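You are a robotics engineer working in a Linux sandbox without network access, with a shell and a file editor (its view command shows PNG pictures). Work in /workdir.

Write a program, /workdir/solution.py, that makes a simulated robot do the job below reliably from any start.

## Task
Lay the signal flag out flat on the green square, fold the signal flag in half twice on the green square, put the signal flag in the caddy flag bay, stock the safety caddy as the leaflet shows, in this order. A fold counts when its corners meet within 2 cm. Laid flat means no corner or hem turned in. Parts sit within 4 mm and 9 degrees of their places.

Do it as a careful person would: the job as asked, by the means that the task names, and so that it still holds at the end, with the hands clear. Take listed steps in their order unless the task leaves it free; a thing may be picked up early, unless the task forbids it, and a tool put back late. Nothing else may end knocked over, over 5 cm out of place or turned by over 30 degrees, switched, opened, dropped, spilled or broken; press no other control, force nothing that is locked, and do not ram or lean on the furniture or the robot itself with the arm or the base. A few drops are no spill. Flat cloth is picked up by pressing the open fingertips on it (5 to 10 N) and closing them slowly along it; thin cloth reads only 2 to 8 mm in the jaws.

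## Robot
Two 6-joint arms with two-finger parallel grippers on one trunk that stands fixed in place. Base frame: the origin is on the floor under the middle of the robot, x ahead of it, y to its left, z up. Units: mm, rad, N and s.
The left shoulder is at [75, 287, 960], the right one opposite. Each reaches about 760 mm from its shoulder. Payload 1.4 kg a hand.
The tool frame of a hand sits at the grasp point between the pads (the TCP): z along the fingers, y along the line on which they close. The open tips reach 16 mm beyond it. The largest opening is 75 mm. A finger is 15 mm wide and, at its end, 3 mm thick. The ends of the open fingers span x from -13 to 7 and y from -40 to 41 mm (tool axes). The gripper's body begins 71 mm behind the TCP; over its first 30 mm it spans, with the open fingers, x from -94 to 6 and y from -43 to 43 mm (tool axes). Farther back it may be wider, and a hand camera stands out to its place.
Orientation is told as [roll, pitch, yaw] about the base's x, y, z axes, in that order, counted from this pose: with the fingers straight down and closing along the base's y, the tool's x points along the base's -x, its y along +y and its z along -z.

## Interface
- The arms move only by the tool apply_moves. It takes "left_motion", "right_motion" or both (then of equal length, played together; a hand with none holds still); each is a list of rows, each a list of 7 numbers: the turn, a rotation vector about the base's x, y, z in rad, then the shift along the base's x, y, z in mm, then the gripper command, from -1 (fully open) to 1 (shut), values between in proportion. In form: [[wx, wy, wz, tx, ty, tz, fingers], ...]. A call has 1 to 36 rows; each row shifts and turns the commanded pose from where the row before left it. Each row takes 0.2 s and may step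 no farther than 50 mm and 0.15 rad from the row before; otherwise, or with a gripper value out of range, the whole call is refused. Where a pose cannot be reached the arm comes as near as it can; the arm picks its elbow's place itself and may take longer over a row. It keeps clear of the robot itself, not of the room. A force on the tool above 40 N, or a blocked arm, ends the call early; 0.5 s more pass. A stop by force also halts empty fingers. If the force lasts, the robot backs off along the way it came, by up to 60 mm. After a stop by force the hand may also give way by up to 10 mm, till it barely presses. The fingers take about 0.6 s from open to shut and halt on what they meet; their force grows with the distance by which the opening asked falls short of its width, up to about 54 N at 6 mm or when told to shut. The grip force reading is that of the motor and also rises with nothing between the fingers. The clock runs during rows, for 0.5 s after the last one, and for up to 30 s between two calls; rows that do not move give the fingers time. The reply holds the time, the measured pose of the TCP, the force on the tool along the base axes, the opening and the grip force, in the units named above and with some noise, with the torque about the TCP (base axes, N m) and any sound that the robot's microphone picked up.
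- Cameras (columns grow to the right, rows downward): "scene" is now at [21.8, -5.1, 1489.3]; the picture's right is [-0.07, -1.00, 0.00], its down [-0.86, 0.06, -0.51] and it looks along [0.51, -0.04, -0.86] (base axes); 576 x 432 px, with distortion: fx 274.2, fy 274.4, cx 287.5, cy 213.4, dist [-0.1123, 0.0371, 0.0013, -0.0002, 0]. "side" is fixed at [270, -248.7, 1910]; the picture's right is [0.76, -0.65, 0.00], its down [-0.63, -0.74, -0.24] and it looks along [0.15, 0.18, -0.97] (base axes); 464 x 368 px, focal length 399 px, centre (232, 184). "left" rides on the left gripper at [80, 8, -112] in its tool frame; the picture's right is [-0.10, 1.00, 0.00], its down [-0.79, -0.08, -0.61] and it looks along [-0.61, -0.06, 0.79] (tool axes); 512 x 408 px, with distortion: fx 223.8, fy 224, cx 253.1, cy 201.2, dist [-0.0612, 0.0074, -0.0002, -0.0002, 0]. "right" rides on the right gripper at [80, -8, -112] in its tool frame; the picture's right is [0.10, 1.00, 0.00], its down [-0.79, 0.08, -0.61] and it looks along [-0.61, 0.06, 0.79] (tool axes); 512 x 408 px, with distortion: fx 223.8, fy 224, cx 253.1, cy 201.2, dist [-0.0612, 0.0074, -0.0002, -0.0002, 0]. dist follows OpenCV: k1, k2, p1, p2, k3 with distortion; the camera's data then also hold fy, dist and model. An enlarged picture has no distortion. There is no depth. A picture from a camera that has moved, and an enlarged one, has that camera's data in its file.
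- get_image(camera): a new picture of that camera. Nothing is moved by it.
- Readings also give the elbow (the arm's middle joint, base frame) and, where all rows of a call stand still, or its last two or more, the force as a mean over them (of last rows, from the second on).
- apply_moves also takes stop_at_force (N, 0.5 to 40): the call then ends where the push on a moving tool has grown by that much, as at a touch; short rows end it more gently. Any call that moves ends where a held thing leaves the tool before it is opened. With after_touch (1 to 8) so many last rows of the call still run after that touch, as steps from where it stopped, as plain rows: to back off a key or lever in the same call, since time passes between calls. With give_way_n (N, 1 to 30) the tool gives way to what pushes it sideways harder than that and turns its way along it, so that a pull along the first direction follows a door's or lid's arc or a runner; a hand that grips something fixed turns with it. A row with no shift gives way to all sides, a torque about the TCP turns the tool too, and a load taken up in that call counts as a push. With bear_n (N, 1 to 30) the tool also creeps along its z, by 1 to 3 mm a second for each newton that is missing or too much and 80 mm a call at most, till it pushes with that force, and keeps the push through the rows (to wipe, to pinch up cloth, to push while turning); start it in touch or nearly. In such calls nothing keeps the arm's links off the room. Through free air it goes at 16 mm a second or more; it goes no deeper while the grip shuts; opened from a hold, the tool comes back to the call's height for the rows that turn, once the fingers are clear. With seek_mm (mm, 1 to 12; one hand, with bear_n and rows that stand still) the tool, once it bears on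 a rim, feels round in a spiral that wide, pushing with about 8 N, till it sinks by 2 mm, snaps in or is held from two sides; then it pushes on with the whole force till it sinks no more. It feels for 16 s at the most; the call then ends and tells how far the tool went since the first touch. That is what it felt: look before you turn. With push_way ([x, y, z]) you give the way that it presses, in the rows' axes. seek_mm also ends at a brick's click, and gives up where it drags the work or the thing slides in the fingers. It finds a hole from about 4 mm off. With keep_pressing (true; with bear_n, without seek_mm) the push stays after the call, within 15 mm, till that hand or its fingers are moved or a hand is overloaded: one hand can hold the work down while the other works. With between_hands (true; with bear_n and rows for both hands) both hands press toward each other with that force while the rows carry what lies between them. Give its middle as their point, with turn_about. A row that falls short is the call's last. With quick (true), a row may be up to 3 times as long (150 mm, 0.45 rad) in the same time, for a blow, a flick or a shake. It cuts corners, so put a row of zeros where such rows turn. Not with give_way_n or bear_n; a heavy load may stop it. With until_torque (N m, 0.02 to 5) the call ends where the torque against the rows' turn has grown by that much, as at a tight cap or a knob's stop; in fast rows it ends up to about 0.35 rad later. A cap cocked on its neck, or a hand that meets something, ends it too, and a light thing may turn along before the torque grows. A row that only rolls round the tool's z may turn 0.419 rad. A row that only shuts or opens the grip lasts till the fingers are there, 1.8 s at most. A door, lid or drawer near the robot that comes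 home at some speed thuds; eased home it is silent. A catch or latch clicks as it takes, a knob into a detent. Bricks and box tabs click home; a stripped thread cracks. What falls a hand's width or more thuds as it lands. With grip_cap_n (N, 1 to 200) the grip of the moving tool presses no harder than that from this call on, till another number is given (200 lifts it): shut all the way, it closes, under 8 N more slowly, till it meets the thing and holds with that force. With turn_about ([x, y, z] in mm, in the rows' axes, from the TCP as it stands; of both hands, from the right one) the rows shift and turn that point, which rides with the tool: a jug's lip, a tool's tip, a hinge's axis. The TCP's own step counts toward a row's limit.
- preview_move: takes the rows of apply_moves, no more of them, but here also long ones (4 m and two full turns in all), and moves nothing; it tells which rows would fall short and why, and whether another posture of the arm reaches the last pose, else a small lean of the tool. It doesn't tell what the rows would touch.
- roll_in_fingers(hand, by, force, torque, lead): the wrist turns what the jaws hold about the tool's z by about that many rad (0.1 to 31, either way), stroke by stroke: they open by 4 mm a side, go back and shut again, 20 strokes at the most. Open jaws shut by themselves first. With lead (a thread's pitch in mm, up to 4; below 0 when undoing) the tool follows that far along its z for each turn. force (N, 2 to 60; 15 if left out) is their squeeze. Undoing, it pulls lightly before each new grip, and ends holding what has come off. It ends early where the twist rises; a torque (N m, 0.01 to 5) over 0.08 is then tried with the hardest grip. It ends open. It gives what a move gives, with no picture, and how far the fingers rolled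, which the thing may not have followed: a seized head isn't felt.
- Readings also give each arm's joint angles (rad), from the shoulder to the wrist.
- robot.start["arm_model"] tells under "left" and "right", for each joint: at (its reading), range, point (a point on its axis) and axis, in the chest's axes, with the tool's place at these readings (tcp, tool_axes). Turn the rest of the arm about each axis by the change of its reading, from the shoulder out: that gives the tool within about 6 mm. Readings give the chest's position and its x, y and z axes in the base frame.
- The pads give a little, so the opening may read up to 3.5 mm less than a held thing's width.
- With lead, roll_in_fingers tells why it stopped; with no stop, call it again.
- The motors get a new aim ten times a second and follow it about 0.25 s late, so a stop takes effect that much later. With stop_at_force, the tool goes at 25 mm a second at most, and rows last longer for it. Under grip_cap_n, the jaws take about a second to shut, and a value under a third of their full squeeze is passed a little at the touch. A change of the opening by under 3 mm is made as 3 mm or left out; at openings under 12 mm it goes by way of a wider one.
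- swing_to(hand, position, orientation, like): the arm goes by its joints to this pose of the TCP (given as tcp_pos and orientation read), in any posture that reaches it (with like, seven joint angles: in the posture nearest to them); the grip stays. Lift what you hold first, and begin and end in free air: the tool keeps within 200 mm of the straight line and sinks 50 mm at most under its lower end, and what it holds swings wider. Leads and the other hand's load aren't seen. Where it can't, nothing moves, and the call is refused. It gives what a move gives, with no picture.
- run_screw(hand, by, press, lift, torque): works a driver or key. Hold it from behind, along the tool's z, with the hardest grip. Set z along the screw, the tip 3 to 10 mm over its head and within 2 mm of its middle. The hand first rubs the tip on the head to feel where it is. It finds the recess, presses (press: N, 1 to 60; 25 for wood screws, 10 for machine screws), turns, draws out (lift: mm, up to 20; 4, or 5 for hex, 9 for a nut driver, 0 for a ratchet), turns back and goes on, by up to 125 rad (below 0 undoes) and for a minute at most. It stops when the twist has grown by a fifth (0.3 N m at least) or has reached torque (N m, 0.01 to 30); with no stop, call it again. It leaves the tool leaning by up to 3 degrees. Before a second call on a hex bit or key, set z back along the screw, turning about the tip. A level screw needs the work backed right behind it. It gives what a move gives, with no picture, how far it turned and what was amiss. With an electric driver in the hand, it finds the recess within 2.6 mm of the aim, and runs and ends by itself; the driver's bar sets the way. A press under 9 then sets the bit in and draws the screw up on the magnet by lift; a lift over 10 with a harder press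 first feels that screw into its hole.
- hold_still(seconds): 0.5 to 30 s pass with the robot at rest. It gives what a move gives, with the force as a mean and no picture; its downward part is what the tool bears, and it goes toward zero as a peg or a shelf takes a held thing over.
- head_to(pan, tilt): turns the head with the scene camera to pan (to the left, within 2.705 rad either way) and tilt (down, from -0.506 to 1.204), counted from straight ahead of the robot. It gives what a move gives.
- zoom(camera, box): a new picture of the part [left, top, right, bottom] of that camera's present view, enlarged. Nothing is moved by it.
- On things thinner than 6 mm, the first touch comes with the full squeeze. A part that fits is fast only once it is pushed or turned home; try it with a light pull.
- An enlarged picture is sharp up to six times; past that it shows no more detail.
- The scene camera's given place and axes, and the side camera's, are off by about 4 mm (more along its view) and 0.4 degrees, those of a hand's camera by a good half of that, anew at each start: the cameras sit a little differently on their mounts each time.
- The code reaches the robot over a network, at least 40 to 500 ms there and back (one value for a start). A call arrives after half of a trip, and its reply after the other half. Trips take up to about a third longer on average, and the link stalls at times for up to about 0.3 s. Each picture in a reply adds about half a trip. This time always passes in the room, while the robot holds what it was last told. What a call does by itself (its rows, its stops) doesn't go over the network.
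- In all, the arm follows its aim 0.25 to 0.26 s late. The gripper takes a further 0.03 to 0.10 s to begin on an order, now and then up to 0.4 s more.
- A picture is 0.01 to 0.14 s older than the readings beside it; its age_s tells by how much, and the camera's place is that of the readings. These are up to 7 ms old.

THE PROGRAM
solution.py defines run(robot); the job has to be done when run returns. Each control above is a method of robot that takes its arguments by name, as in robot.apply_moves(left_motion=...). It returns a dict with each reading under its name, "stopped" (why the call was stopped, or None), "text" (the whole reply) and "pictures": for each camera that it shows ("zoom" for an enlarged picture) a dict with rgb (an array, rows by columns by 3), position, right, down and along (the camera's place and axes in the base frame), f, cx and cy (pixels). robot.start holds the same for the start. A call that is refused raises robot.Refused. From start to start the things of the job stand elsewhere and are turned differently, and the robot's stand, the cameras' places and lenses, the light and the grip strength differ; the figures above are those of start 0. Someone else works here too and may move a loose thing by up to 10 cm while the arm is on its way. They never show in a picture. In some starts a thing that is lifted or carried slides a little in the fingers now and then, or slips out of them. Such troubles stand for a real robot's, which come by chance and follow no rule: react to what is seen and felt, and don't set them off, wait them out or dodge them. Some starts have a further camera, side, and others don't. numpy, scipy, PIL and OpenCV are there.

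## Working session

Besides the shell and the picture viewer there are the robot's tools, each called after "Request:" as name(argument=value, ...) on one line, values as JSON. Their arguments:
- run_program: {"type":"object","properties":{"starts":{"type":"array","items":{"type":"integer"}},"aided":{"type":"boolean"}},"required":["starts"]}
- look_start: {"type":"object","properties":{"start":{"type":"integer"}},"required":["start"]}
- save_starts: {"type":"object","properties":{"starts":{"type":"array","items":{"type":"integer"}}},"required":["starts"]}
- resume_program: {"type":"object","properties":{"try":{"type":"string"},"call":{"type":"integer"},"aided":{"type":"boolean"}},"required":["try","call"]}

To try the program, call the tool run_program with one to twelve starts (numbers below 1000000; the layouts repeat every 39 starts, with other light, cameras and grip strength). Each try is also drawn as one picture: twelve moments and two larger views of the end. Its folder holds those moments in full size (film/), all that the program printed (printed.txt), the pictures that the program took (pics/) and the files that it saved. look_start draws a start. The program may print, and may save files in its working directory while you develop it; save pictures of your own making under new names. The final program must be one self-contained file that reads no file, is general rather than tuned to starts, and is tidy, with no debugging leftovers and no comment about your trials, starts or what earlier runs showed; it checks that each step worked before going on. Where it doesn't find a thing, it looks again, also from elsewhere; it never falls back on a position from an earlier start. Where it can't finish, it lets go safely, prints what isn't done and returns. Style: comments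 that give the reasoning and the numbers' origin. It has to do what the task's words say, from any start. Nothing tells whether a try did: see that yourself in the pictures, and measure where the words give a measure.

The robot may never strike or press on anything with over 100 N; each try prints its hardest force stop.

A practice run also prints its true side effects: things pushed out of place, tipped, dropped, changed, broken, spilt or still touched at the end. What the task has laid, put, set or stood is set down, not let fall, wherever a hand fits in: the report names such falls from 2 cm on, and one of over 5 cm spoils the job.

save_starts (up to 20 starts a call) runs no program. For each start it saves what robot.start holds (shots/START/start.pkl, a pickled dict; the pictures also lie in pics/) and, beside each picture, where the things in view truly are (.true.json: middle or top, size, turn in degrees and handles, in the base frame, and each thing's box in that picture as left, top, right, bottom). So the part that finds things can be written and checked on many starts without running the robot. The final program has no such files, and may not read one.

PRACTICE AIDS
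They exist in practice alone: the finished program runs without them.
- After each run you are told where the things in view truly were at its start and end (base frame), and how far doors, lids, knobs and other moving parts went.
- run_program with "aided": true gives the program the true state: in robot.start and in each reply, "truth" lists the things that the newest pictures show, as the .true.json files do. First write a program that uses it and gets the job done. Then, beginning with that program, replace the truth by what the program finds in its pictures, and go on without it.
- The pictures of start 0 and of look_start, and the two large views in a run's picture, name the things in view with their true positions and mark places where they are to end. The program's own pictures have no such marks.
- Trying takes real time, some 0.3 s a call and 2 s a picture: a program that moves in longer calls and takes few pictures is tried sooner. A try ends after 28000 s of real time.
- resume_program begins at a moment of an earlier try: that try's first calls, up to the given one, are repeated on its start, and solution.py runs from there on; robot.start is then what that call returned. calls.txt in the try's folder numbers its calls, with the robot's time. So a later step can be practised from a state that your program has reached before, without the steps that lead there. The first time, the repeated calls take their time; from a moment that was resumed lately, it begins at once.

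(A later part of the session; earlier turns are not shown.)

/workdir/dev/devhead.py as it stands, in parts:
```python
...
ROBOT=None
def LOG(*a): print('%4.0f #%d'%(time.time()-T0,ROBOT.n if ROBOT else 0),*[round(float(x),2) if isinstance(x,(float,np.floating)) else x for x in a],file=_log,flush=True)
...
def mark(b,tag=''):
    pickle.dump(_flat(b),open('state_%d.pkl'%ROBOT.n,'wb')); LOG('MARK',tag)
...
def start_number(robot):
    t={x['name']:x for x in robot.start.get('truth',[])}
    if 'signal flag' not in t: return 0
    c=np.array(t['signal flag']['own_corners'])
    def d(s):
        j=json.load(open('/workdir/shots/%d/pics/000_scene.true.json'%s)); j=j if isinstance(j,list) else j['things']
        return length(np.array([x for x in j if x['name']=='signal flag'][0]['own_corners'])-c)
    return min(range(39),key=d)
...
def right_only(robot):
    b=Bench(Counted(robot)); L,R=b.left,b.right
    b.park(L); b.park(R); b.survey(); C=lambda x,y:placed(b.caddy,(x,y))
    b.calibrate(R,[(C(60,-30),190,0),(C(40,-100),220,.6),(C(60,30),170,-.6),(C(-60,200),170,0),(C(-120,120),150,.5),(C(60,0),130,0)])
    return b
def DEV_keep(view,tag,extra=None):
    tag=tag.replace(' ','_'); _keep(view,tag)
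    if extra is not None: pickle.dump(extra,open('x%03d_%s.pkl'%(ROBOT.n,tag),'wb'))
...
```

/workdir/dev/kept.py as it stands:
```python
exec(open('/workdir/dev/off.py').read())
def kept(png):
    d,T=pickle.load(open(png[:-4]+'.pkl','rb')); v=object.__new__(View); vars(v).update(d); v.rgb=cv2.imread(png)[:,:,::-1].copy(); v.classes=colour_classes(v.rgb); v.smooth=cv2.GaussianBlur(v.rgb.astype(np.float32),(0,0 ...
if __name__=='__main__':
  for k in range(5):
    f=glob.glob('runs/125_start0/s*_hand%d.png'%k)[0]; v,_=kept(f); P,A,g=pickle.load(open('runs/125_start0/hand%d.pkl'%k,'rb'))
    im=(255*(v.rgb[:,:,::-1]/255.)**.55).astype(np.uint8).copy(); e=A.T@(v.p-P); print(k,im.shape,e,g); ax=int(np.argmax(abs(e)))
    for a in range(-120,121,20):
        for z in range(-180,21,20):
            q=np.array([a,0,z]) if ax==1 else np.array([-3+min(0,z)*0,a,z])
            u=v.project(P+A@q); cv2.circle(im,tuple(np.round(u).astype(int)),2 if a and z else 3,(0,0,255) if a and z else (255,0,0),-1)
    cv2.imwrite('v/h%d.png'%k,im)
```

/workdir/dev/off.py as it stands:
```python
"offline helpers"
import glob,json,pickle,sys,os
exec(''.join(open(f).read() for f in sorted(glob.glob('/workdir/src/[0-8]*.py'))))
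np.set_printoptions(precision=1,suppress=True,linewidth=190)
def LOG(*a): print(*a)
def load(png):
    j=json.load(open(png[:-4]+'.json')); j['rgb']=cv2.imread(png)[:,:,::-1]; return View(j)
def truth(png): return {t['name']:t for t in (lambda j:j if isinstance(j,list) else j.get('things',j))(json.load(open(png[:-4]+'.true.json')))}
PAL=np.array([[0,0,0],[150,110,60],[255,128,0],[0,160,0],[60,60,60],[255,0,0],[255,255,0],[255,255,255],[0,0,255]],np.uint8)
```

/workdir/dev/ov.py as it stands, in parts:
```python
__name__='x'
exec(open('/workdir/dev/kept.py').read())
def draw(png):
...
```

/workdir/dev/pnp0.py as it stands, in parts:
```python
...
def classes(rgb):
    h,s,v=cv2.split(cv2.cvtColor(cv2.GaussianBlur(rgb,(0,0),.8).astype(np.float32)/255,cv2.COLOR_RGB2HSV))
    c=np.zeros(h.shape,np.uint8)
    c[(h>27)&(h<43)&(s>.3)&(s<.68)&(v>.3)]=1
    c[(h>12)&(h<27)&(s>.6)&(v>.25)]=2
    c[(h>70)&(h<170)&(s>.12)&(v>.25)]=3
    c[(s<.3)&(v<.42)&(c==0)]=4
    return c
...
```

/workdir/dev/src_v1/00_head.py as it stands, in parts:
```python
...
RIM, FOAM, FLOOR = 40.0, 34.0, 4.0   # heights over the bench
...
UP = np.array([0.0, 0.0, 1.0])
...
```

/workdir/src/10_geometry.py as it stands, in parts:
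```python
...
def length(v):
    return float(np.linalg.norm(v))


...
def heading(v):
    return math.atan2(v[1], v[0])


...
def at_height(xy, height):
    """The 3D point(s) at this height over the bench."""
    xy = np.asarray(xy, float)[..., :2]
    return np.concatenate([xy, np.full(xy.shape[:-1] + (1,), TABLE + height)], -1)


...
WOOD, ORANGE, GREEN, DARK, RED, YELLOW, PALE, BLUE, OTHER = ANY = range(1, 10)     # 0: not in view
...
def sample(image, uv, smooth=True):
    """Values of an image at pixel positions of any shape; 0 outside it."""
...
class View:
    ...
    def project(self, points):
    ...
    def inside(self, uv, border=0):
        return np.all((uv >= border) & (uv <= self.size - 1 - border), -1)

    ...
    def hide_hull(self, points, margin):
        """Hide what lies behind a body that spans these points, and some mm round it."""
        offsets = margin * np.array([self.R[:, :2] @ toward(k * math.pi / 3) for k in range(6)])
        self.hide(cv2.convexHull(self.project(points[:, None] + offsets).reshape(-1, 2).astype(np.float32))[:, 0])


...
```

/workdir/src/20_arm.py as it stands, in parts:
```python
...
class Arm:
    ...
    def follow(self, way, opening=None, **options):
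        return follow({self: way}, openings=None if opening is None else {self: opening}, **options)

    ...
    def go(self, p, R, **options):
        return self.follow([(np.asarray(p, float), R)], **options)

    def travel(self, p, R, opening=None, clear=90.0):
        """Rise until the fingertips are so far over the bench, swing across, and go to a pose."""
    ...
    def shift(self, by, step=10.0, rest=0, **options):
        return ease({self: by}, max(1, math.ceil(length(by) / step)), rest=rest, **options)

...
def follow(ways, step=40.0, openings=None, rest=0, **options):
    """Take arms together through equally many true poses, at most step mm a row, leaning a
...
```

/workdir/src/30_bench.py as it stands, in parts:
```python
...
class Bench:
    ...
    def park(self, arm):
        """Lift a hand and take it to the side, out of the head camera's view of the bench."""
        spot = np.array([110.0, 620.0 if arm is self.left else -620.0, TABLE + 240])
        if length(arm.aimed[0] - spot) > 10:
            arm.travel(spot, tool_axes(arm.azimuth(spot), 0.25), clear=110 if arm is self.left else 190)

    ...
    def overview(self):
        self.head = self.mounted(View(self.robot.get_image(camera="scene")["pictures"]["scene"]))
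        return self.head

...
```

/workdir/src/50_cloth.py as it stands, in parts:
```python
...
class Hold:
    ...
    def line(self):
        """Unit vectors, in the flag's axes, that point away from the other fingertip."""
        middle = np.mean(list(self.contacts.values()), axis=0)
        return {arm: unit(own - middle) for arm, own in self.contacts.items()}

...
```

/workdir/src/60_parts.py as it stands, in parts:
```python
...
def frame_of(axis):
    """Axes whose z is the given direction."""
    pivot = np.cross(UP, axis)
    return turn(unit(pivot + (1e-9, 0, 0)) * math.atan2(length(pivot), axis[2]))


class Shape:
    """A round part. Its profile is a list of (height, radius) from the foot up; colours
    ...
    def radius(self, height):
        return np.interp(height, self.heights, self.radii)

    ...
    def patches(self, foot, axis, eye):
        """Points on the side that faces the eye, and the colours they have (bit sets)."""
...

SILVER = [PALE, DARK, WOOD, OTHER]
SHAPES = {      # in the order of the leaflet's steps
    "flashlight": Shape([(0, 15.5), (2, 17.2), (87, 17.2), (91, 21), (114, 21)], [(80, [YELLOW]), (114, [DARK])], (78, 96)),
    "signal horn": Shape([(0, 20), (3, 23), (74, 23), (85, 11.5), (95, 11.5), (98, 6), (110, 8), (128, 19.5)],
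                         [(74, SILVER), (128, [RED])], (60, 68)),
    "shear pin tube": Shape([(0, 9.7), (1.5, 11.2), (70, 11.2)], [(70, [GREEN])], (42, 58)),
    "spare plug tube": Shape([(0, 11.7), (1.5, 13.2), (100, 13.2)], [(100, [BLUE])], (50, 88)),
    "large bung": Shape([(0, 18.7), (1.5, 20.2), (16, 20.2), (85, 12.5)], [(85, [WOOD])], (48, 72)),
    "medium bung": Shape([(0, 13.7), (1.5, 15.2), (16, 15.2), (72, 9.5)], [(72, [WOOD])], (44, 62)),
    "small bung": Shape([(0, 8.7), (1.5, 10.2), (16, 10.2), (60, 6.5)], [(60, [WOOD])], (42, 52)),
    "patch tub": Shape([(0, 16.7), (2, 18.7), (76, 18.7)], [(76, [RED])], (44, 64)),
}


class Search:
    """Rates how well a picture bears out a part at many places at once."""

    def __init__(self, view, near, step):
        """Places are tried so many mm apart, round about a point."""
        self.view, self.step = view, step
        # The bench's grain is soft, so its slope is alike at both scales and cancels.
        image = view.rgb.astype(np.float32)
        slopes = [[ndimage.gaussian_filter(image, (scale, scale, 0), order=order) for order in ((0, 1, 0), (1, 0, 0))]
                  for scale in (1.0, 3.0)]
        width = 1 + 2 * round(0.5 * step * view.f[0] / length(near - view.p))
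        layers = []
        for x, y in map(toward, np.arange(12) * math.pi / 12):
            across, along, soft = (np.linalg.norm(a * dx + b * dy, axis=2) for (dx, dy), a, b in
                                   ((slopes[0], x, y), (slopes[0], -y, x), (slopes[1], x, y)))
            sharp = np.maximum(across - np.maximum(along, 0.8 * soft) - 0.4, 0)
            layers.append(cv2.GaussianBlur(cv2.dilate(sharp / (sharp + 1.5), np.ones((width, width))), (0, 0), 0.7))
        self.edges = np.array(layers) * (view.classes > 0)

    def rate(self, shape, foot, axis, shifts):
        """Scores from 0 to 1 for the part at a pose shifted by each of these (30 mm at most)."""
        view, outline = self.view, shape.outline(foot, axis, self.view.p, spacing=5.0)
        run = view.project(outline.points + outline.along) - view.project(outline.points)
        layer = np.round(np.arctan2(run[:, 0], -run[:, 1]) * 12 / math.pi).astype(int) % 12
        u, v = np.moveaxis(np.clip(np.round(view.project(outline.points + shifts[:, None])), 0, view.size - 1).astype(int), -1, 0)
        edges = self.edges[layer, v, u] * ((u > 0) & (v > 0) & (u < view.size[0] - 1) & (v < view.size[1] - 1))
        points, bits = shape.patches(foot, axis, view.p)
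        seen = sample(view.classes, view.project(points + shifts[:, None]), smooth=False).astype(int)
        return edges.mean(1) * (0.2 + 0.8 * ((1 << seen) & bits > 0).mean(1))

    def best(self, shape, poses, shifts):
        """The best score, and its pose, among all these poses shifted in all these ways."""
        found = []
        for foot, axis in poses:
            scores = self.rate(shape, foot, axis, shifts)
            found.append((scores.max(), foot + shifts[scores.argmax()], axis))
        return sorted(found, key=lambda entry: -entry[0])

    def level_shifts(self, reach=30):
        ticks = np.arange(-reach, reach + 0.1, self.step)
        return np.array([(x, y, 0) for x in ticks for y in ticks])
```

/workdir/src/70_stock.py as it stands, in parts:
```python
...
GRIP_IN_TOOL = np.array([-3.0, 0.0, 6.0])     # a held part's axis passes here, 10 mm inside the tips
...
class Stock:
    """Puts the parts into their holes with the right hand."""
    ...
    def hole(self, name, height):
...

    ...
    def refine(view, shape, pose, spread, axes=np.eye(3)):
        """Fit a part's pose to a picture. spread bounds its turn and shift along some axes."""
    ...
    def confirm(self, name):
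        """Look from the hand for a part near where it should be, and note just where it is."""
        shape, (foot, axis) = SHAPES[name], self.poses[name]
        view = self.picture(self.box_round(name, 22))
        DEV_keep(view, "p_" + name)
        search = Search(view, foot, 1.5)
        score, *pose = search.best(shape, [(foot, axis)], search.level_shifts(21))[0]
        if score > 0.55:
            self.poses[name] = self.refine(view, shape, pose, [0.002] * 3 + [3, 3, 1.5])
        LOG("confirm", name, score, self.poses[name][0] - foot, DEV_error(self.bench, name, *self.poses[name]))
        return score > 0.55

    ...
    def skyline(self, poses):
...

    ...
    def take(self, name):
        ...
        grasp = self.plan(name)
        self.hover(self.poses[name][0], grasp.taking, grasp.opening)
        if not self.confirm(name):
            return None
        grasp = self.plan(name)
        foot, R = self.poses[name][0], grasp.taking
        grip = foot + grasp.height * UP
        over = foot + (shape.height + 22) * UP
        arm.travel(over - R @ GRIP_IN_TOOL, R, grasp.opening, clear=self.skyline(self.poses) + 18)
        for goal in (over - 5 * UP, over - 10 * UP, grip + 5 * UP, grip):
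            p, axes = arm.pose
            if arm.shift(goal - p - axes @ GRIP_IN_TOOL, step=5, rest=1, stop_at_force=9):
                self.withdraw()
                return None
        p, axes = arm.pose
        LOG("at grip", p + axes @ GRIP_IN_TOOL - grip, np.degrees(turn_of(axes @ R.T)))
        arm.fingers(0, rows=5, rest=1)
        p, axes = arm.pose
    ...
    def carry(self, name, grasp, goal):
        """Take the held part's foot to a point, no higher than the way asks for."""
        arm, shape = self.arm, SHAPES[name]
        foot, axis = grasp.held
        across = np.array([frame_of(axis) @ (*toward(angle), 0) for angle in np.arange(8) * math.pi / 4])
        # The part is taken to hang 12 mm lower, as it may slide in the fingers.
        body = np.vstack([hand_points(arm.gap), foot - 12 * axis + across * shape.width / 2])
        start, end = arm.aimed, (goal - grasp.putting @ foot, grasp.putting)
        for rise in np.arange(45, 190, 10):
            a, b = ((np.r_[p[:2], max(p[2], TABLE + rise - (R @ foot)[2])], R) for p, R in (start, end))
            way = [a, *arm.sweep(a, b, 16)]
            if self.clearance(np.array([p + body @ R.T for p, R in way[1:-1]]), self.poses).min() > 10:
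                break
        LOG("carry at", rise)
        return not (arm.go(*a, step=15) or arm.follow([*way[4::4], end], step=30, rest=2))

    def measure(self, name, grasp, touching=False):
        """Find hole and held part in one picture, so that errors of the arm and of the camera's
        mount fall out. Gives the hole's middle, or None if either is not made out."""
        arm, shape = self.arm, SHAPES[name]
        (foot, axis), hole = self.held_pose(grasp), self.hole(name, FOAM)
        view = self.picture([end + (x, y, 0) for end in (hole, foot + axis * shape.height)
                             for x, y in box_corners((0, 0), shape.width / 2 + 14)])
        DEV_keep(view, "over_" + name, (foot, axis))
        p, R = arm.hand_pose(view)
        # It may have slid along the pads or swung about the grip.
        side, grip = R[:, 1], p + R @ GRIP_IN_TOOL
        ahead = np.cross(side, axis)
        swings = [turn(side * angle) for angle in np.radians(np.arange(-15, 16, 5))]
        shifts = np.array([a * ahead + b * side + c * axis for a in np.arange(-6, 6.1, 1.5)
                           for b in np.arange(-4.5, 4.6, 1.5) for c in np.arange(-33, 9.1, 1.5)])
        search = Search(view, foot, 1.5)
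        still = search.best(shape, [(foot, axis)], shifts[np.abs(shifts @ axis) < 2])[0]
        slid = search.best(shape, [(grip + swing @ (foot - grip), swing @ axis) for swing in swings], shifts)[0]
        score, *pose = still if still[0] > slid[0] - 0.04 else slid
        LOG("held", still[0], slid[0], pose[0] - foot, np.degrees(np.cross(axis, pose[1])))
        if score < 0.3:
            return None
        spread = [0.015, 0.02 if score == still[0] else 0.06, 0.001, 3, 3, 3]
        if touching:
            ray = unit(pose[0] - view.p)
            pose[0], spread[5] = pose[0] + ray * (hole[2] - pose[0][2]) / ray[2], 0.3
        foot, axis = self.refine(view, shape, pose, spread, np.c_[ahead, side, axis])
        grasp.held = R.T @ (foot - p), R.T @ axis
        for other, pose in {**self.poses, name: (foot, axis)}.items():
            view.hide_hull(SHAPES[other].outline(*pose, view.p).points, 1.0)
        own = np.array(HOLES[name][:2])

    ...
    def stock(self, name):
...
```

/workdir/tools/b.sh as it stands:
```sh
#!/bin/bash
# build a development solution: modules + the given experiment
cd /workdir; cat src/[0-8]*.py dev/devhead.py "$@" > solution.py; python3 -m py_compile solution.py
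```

View /workdir/v/m.png

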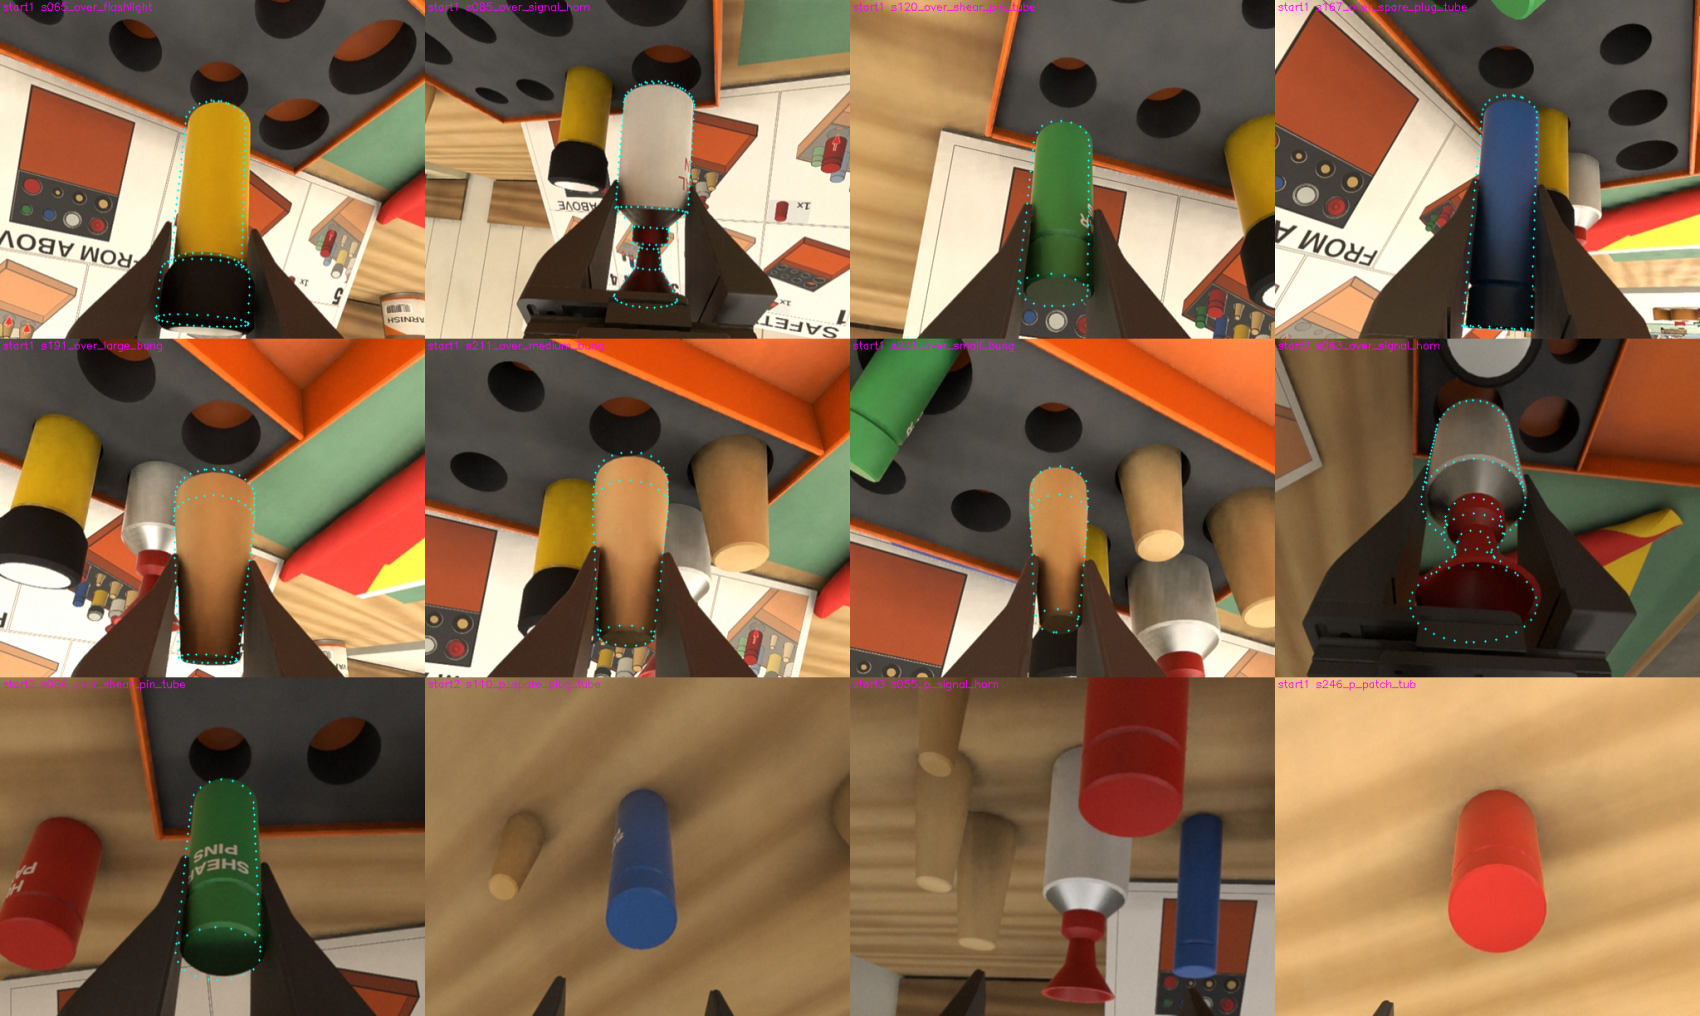

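```bash
cd /workdir; cat > dev/rect.py <<'E'
__name__='x'
exec(open('/workdir/dev/kept.py').read())
_L=LOG
ims=[]
for png in sorted(glob.glob('runs/127_start1/s0*_side_*.png')):
    v,T=kept(png); name=[n for n in SHAPES if n.replace(' ','_') in png][0]
    if 'medium' in name: continue
    foot,axis=pickle.load(open(png.replace('/s0','/x0')[:-4]+'.pkl','rb')); S=SHAPES[name]
    s=Search(v,foot,1.0); sc,*pose=s.best(S,[(foot,axis)],s.level_shifts(6))[0]
    foot,axis=Stock.refine(v,S,pose,[.005]*3+[3,3,3]); print(name,T[name]['size'],foot,axis)
    A=frame_of(axis); e=(v.p-foot)@A; D=length(e[:2]); be=heading(e); K=7
    h,r=np.meshgrid(np.arange(133,-4,-1/K),np.arange(-26,26,1/K),indexing='ij')
    ang=be+np.sign(r)*np.arccos(abs(r)/D)
    P=foot+np.stack([abs(r)*np.cos(ang),abs(r)*np.sin(ang),h],-1)@A.T
    im=sample(v.rgb,v.project(P))[:,:,::-1].copy(); im=(255*(im/255.)**.7).astype(np.uint8)
    for hh in range(0,131,10): y=int((133-hh)*K); cv2.line(im,(0,y),(14,y),(255,0,0)); cv2.line(im,(im.shape[1]-14,y),(im.shape[1],y),(255,0,0)); cv2.putText(im,str(hh),(im.shape[1]//2-10,y+4),0,.4,(255,255,255))
    for sg in (-1,1):
        for hh in np.arange(0,S.height+.1,2): cv2.circle(im,(int(round((26+sg*S.radius(hh))*K)),int(round((133-hh)*K))),1,(0,255,0),-1)
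    ims.append(im)
im=np.hstack(ims); cv2.imwrite('v/m.png',cv2.resize(im,None,fx=1700/im.shape[1],fy=1700/im.shape[1],interpolation=cv2.INTER_AREA)); cv2.imwrite('v/rect.png',im)
print({k:t.get('size') for k,t in T.items()})
E
python3 dev/rect.py
```

```text
refine 131 149 [-0.1  0.   0. ] [-1.9  3.5  3.2] [0.1 0.1 0.1]
spare plug tube [27.0, 26.0, 100.0] [ 457.3 -392.8  743.2] [0. 0. 1.]
refine 111 147 [-0.2 -0.1  0. ] [-4.4 -3.   2.4] [0.1 0.1 0. ]
patch tub [38.0, 37.0, 76.0] [ 369.6 -454.7  742.4] [-0.  0.  1.]
refine 126 177 [-0.2 -0.3  0. ] [-1.8  2.5  2.6] [0.1 0.1 0. ]
large bung [41.0, 41.0, 85.0] [ 325.3 -324.8  742.6] [-0.  0.  1.]
refine 209 286 [-0.4 -0.9 -0. ] [-4.5 -0.8  2.6] [0.1 0.  0. ]
signal horn [47.0, 46.0, 128.0] [ 479.  -513.5  742.6] [-0.  0.  1.]
refine 176 265 [-1.  -0.5 -0. ] [-0.4  0.4  0.1] [0.1 0.1 0.1]
flashlight [42.0, 42.0, 114.0] [ 273.3 -413.8  740.1] [-0.  0.  1.]
{'signal flag': None, 'green square': [440.0, 360.0], 'caddy flag bay': [224.0, 184.0], 'signal horn': [47.0, 46.0, 128.0], 'flashlight': [42.0, 42.0, 114.0], 'spare plug tube': [27.0, 26.0, 100.0], 'shear pin tube': [23.0, 22.0, 70.0], 'large bung': [41.0, 41.0, 85.0], 'medium bung': [31.0, 31.0, 72.0], 'small bung': [21.0, 21.0, 60.0], 'patch tub': [38.0, 37.0, 76.0], 'safety caddy': [234.0, 320.0, 40.0], 'caddy leaflet': [420.0, 193.0, 265.0]}
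```

View /workdir/v/m.png

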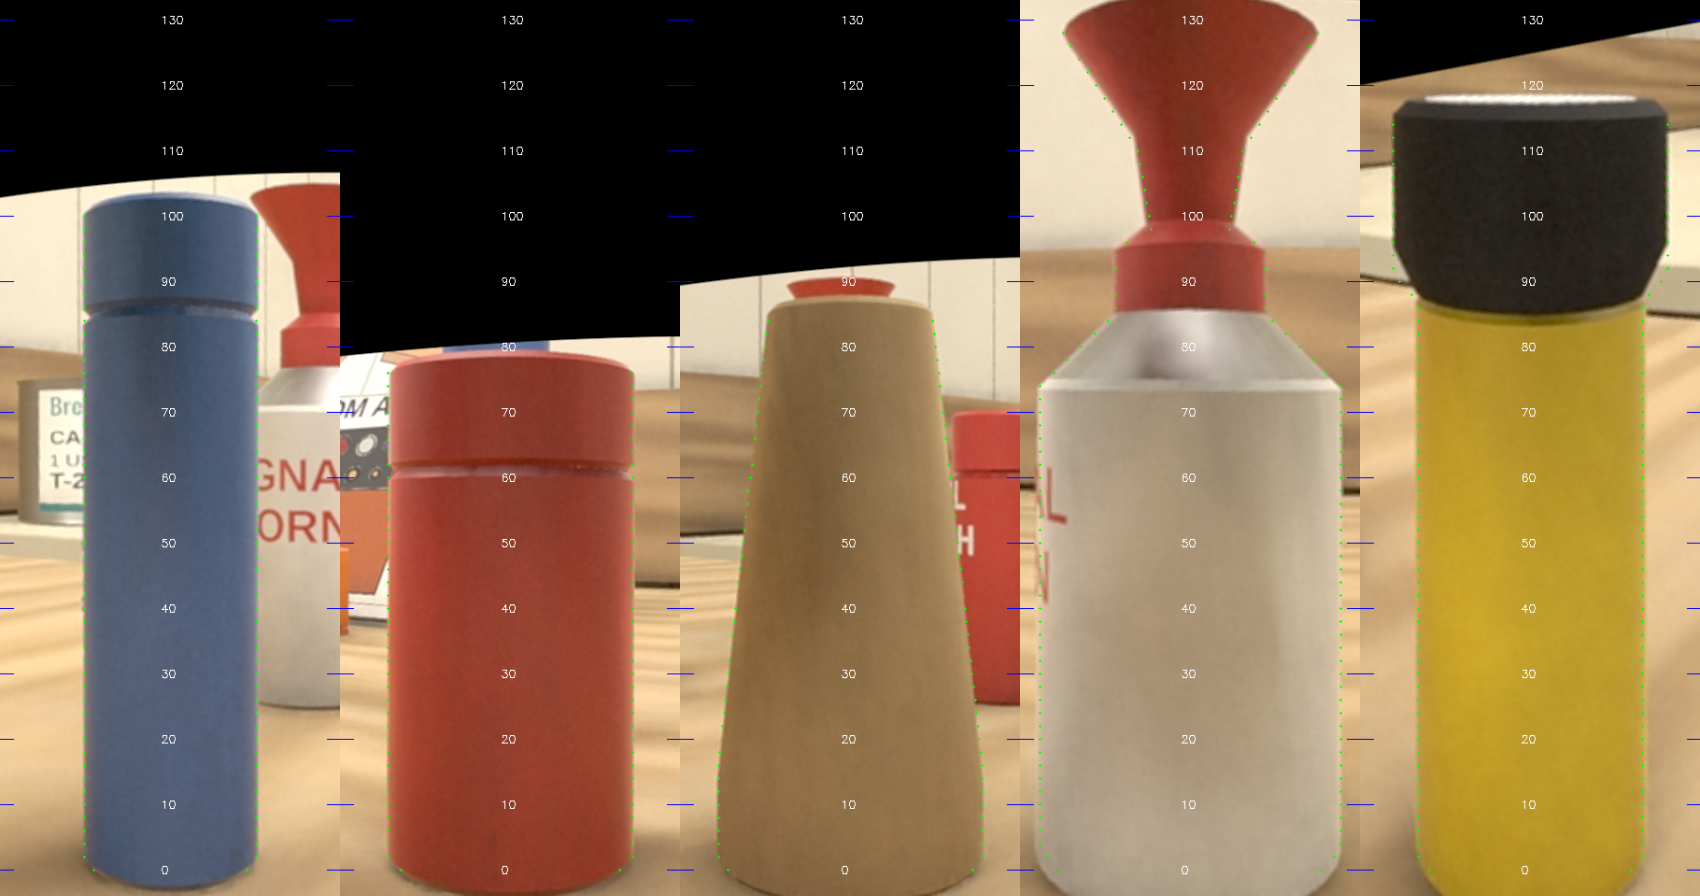

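```bash
cd /workdir; cat > /tmp/a.py <<'E'
__name__='x'
exec(open('/workdir/dev/kept.py').read())
v,T=kept('runs/127_start2/s110_p_spare_plug_tube.png'); S=SHAPES['spare plug tube']; foot=np.array([343.9,-593.3,740])
s=Search(v,foot,1.5); sc,f,a=s.best(S,[(foot,UP)],s.level_shifts(21))[0]; print(sc,f)
pts,bits=S.patches(f,a,v.p); uv=v.project(pts); print(sample(v.classes,uv,smooth=False)); print(cv2.cvtColor(sample(v.rgb,uv)[None].astype(np.float32)/255,cv2.COLOR_RGB2HSV)[0][::4].round(2).tolist())
E
python3 /tmp/a.py; grep -n "^25[2-5] " runs/127_start1/trace.txt | cut -c1-300; cat runs/127_start1/printed.txt | tail -30 | cut -c1-250
```

```text
0.45718333901806313 [ 348.4 -596.3  740. ]
[4 4 4 4 4 4 4 4 4 4 4 4 4 9 4 9 8 4 8 8 4 8 8 4 8 8 4 8 8 4 8 8 9 8 8 8 8 8 9 8 8 9]
[[236.25, 0.23999999463558197, 0.25999999046325684], [227.3699951171875, 0.2800000011920929, 0.25999999046325684], [250.91000366210938, 0.1599999964237213, 0.27000001072883606], [228.4600067138672, 0.33000001311302185, 0.3100000023841858], [223.4499969482422, 0.3499999940395355, 0.3199999928474426], [280.0, 0.07999999821186066, 0.2800000011920929], [221.82000732421875, 0.38999998569488525, 0.33000001311302185], [220.5, 0.4699999988079071, 0.33000001311302185], [225.60000610351562, 0.3199999928474426, 0.3100000023841858], [225.0, 0.4099999964237213, 0.3499999940395355], [218.57000732421875, 0.49000000953674316, 0.33000001311302185]]
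189:252 457.2 right 6 {} [370.6, -448.5, 796.8] [0.017, -0.154, -0.437] [-3.3, 2.4, 0.9] [0.01, 0.02, 0.06] 36.7 52.0 None []
190:253 458.6 right 4 {} [373.8, -449.1, 844.5] [0.017, -0.166, -0.434] [0.7, -0.6, -2.5] [-0.01, -0.02, -0.01] 36.7 51.7 None []
191:254 461.4 right 15 {} [481.8, -295.6, 854.5] [0.019, -0.176, 0.235] [-0.2, 1.1, 0.9] [0.02, 0.03, 0.02] 0.0 40.3 stopped in row 8 (right hand): the held thing left the tool; the commanded pose is now the measured one []
192:255 465.3 right 16 {} [116.4, -613.1, 982.5] [-0.003, -0.236, -1.335] [0.0, -2.2, 0.1] [0.04, -0.02, 0.04] 0.0 40.5 None []
```

```bash
cd /workdir; python3 - <<'E'
import re
p='src/60_parts.py'; s=open(p).read()
a=s.index('SILVER ='); b=s.index('class Search')
s=s[:a]+'''SILVER = [PALE, DARK, WOOD, OTHER]
SHAPES = {      # in the order of the leaflet's steps
    "flashlight": Shape([(0, 15.5), (2, 17.2), (85, 17.2), (93, 21), (112, 21), (114, 19)],
                        [(82, [YELLOW]), (114, [DARK])], (78, 96)),
    "signal horn": Shape([(0, 21), (2, 23.2), (74, 23.2), (85, 11.5), (95, 11.5), (99, 6.5), (112, 8.5), (128, 19.5)],
                         [(74, SILVER), (128, [RED, ORANGE])], (60, 68)),
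    "shear pin tube": Shape([(0, 9.7), (1.5, 11.2), (70, 11.2)], [(70, [GREEN])], (42, 58)),
    "spare plug tube": Shape([(0, 11.7), (1.5, 13.2), (100, 13.2)], [(100, [BLUE, DARK, OTHER])], (50, 88)),
    "large bung": Shape([(0, 18.7), (1.5, 20.2), (16, 20.2), (85, 12.3)], [(85, [WOOD])], (48, 72)),
    "medium bung": Shape([(0, 13.7), (1.5, 15.2), (16, 15.2), (72, 9.3)], [(72, [WOOD])], (44, 62)),
    "small bung": Shape([(0, 8.7), (1.5, 10.2), (16, 10.2), (60, 6.3)], [(60, [WOOD])], (42, 52)),
    "patch tub": Shape([(0, 16.7), (2, 18.7), (76, 18.7)], [(76, [RED, ORANGE])], (44, 64)),
}


'''+s[b:]
a=s.index('    def rate(self'); b=s.index('    def best(self')
s=s[:a]+'''    def edge_score(self, points, along, shifts):
        """How strong an edge runs along those of these points that are in view, for each shift."""
        view = self.view
        run = view.project(points + along) - view.project(points)
        layer = np.round(np.arctan2(run[:, 0], -run[:, 1]) * 12 / math.pi).astype(int) % 12
        uv = view.project(points + shifts[:, None])
        u, v = np.moveaxis(np.clip(np.round(uv), 0, view.size - 1).astype(int), -1, 0)
        seen = view.inside(uv, 1) & (view.classes[v, u] > 0)
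        return (self.edges[layer, v, u] * seen).sum(1) / np.maximum(seen.sum(1), 0.6 * len(points))

    def rate(self, shape, foot, axis, shifts):
        """Scores from 0 to 1 for the part at a pose shifted by each of these (30 mm at most)."""
        view, outline = self.view, shape.outline(foot, axis, self.view.p, spacing=5.0)
        points, bits = shape.patches(foot, axis, view.p)
        seen = sample(view.classes, view.project(points + shifts[:, None]), smooth=False).astype(int)
        colours = ((1 << seen) & bits > 0).sum(1) / np.maximum((seen > 0).sum(1), 0.4 * len(points))
        return self.edge_score(outline.points, outline.along, shifts) * (0.2 + 0.8 * colours)

'''+s[b:]
s=s.replace("np.array(layers) * (view.classes > 0)","np.array(layers)")
open(p,'w').write(s)

p='src/70_stock.py'; s=open(p).read()
s=s.replace('''        DEV_keep(view, "p_" + name)
''','''        DEV_keep(view, "p_" + name, (foot, axis))
        for other, pose in self.poses.items():
            if length((pose[0] - view.p)[:2]) < length((foot - view.p)[:2]):
                view.hide_hull(SHAPES[other].outline(*pose, view.p).points, 2.0)
''')
a=s.index('        # It may have slid along the pads'); b=s.index('        if touching:')
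s=s[:a]+'''        # It may have slid down between the pads: its foot is the first full arc below the grip.
        side = R[:, 1]
        ahead, slides = np.cross(side, axis), np.arange(-6, 36.0)
        outline = shape.outline(foot, axis, view.p, spacing=1.0)
        arc = ((outline.points - foot) @ axis < 3) & (np.abs(outline.along @ axis) < 0.1)
        search = Search(view, foot, 1.0)
        scores = np.array([search.edge_score(outline.points[arc], outline.along[arc], aside * side - np.outer(slides, axis))
                           for aside in np.arange(-3, 3.1)])
        best = scores.max(0)
        LOG("held", np.round(best * 10).astype(int))
        if best.max() < 0.35:
            return None
        first = np.argmax((best > 0.7 * best.max()) & (best >= np.r_[best[1:], 0]))
        slid = abs(slides[first]) > 4
        pose = [foot + (scores[:, first].argmax() - 3) * side - slid * slides[first] * axis, axis]
        spread = [0.015, 0.02, 0.001, 2, 3, 3 if slid else 1.5]
        LOG("slide", slides[first], scores[:, first].argmax() - 3)
'''+s[b:]
s=s.replace('''        arm.travel(over - R @ GRIP_IN_TOOL, R, grasp.opening, clear=self.skyline(self.poses) + 18)
''','''        high = at_height(foot, self.skyline(self.poses) + 30)
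        arm.travel(high - R @ GRIP_IN_TOOL, R, grasp.opening, clear=self.skyline(self.poses) + 18)
        arm.go(over - R @ GRIP_IN_TOOL, R, step=14)
''')
s=s.replace("arm.follow([*way[4::4], end], step=30, rest=2))","arm.follow(way[4::4], step=22) or arm.go(*end, step=14, rest=2))")
open(p,'w').write(s)
E
cat > dev/e128.py <<'E'
def run(robot):
    n=start_number(robot); b=right_only(robot); R=b.right; LOG('start',n); mark(b,'ready')
    s=Stock(b)
    for name in SHAPES:
        try: s.stock(name); mark(s,name)
        except Failed as e:
            LOG('FAILED',e); t=ROBOT.truth.get(name); LOG('truth',t)
            if R.gap>5 and R.opening==0: break
            s.seated.append(name); s.poses[name]=s.hole(name,FLOOR),UP
    b.park(R); b.overview()
E
tools/b.sh dev/e128.py
```

```text
(no output)
```

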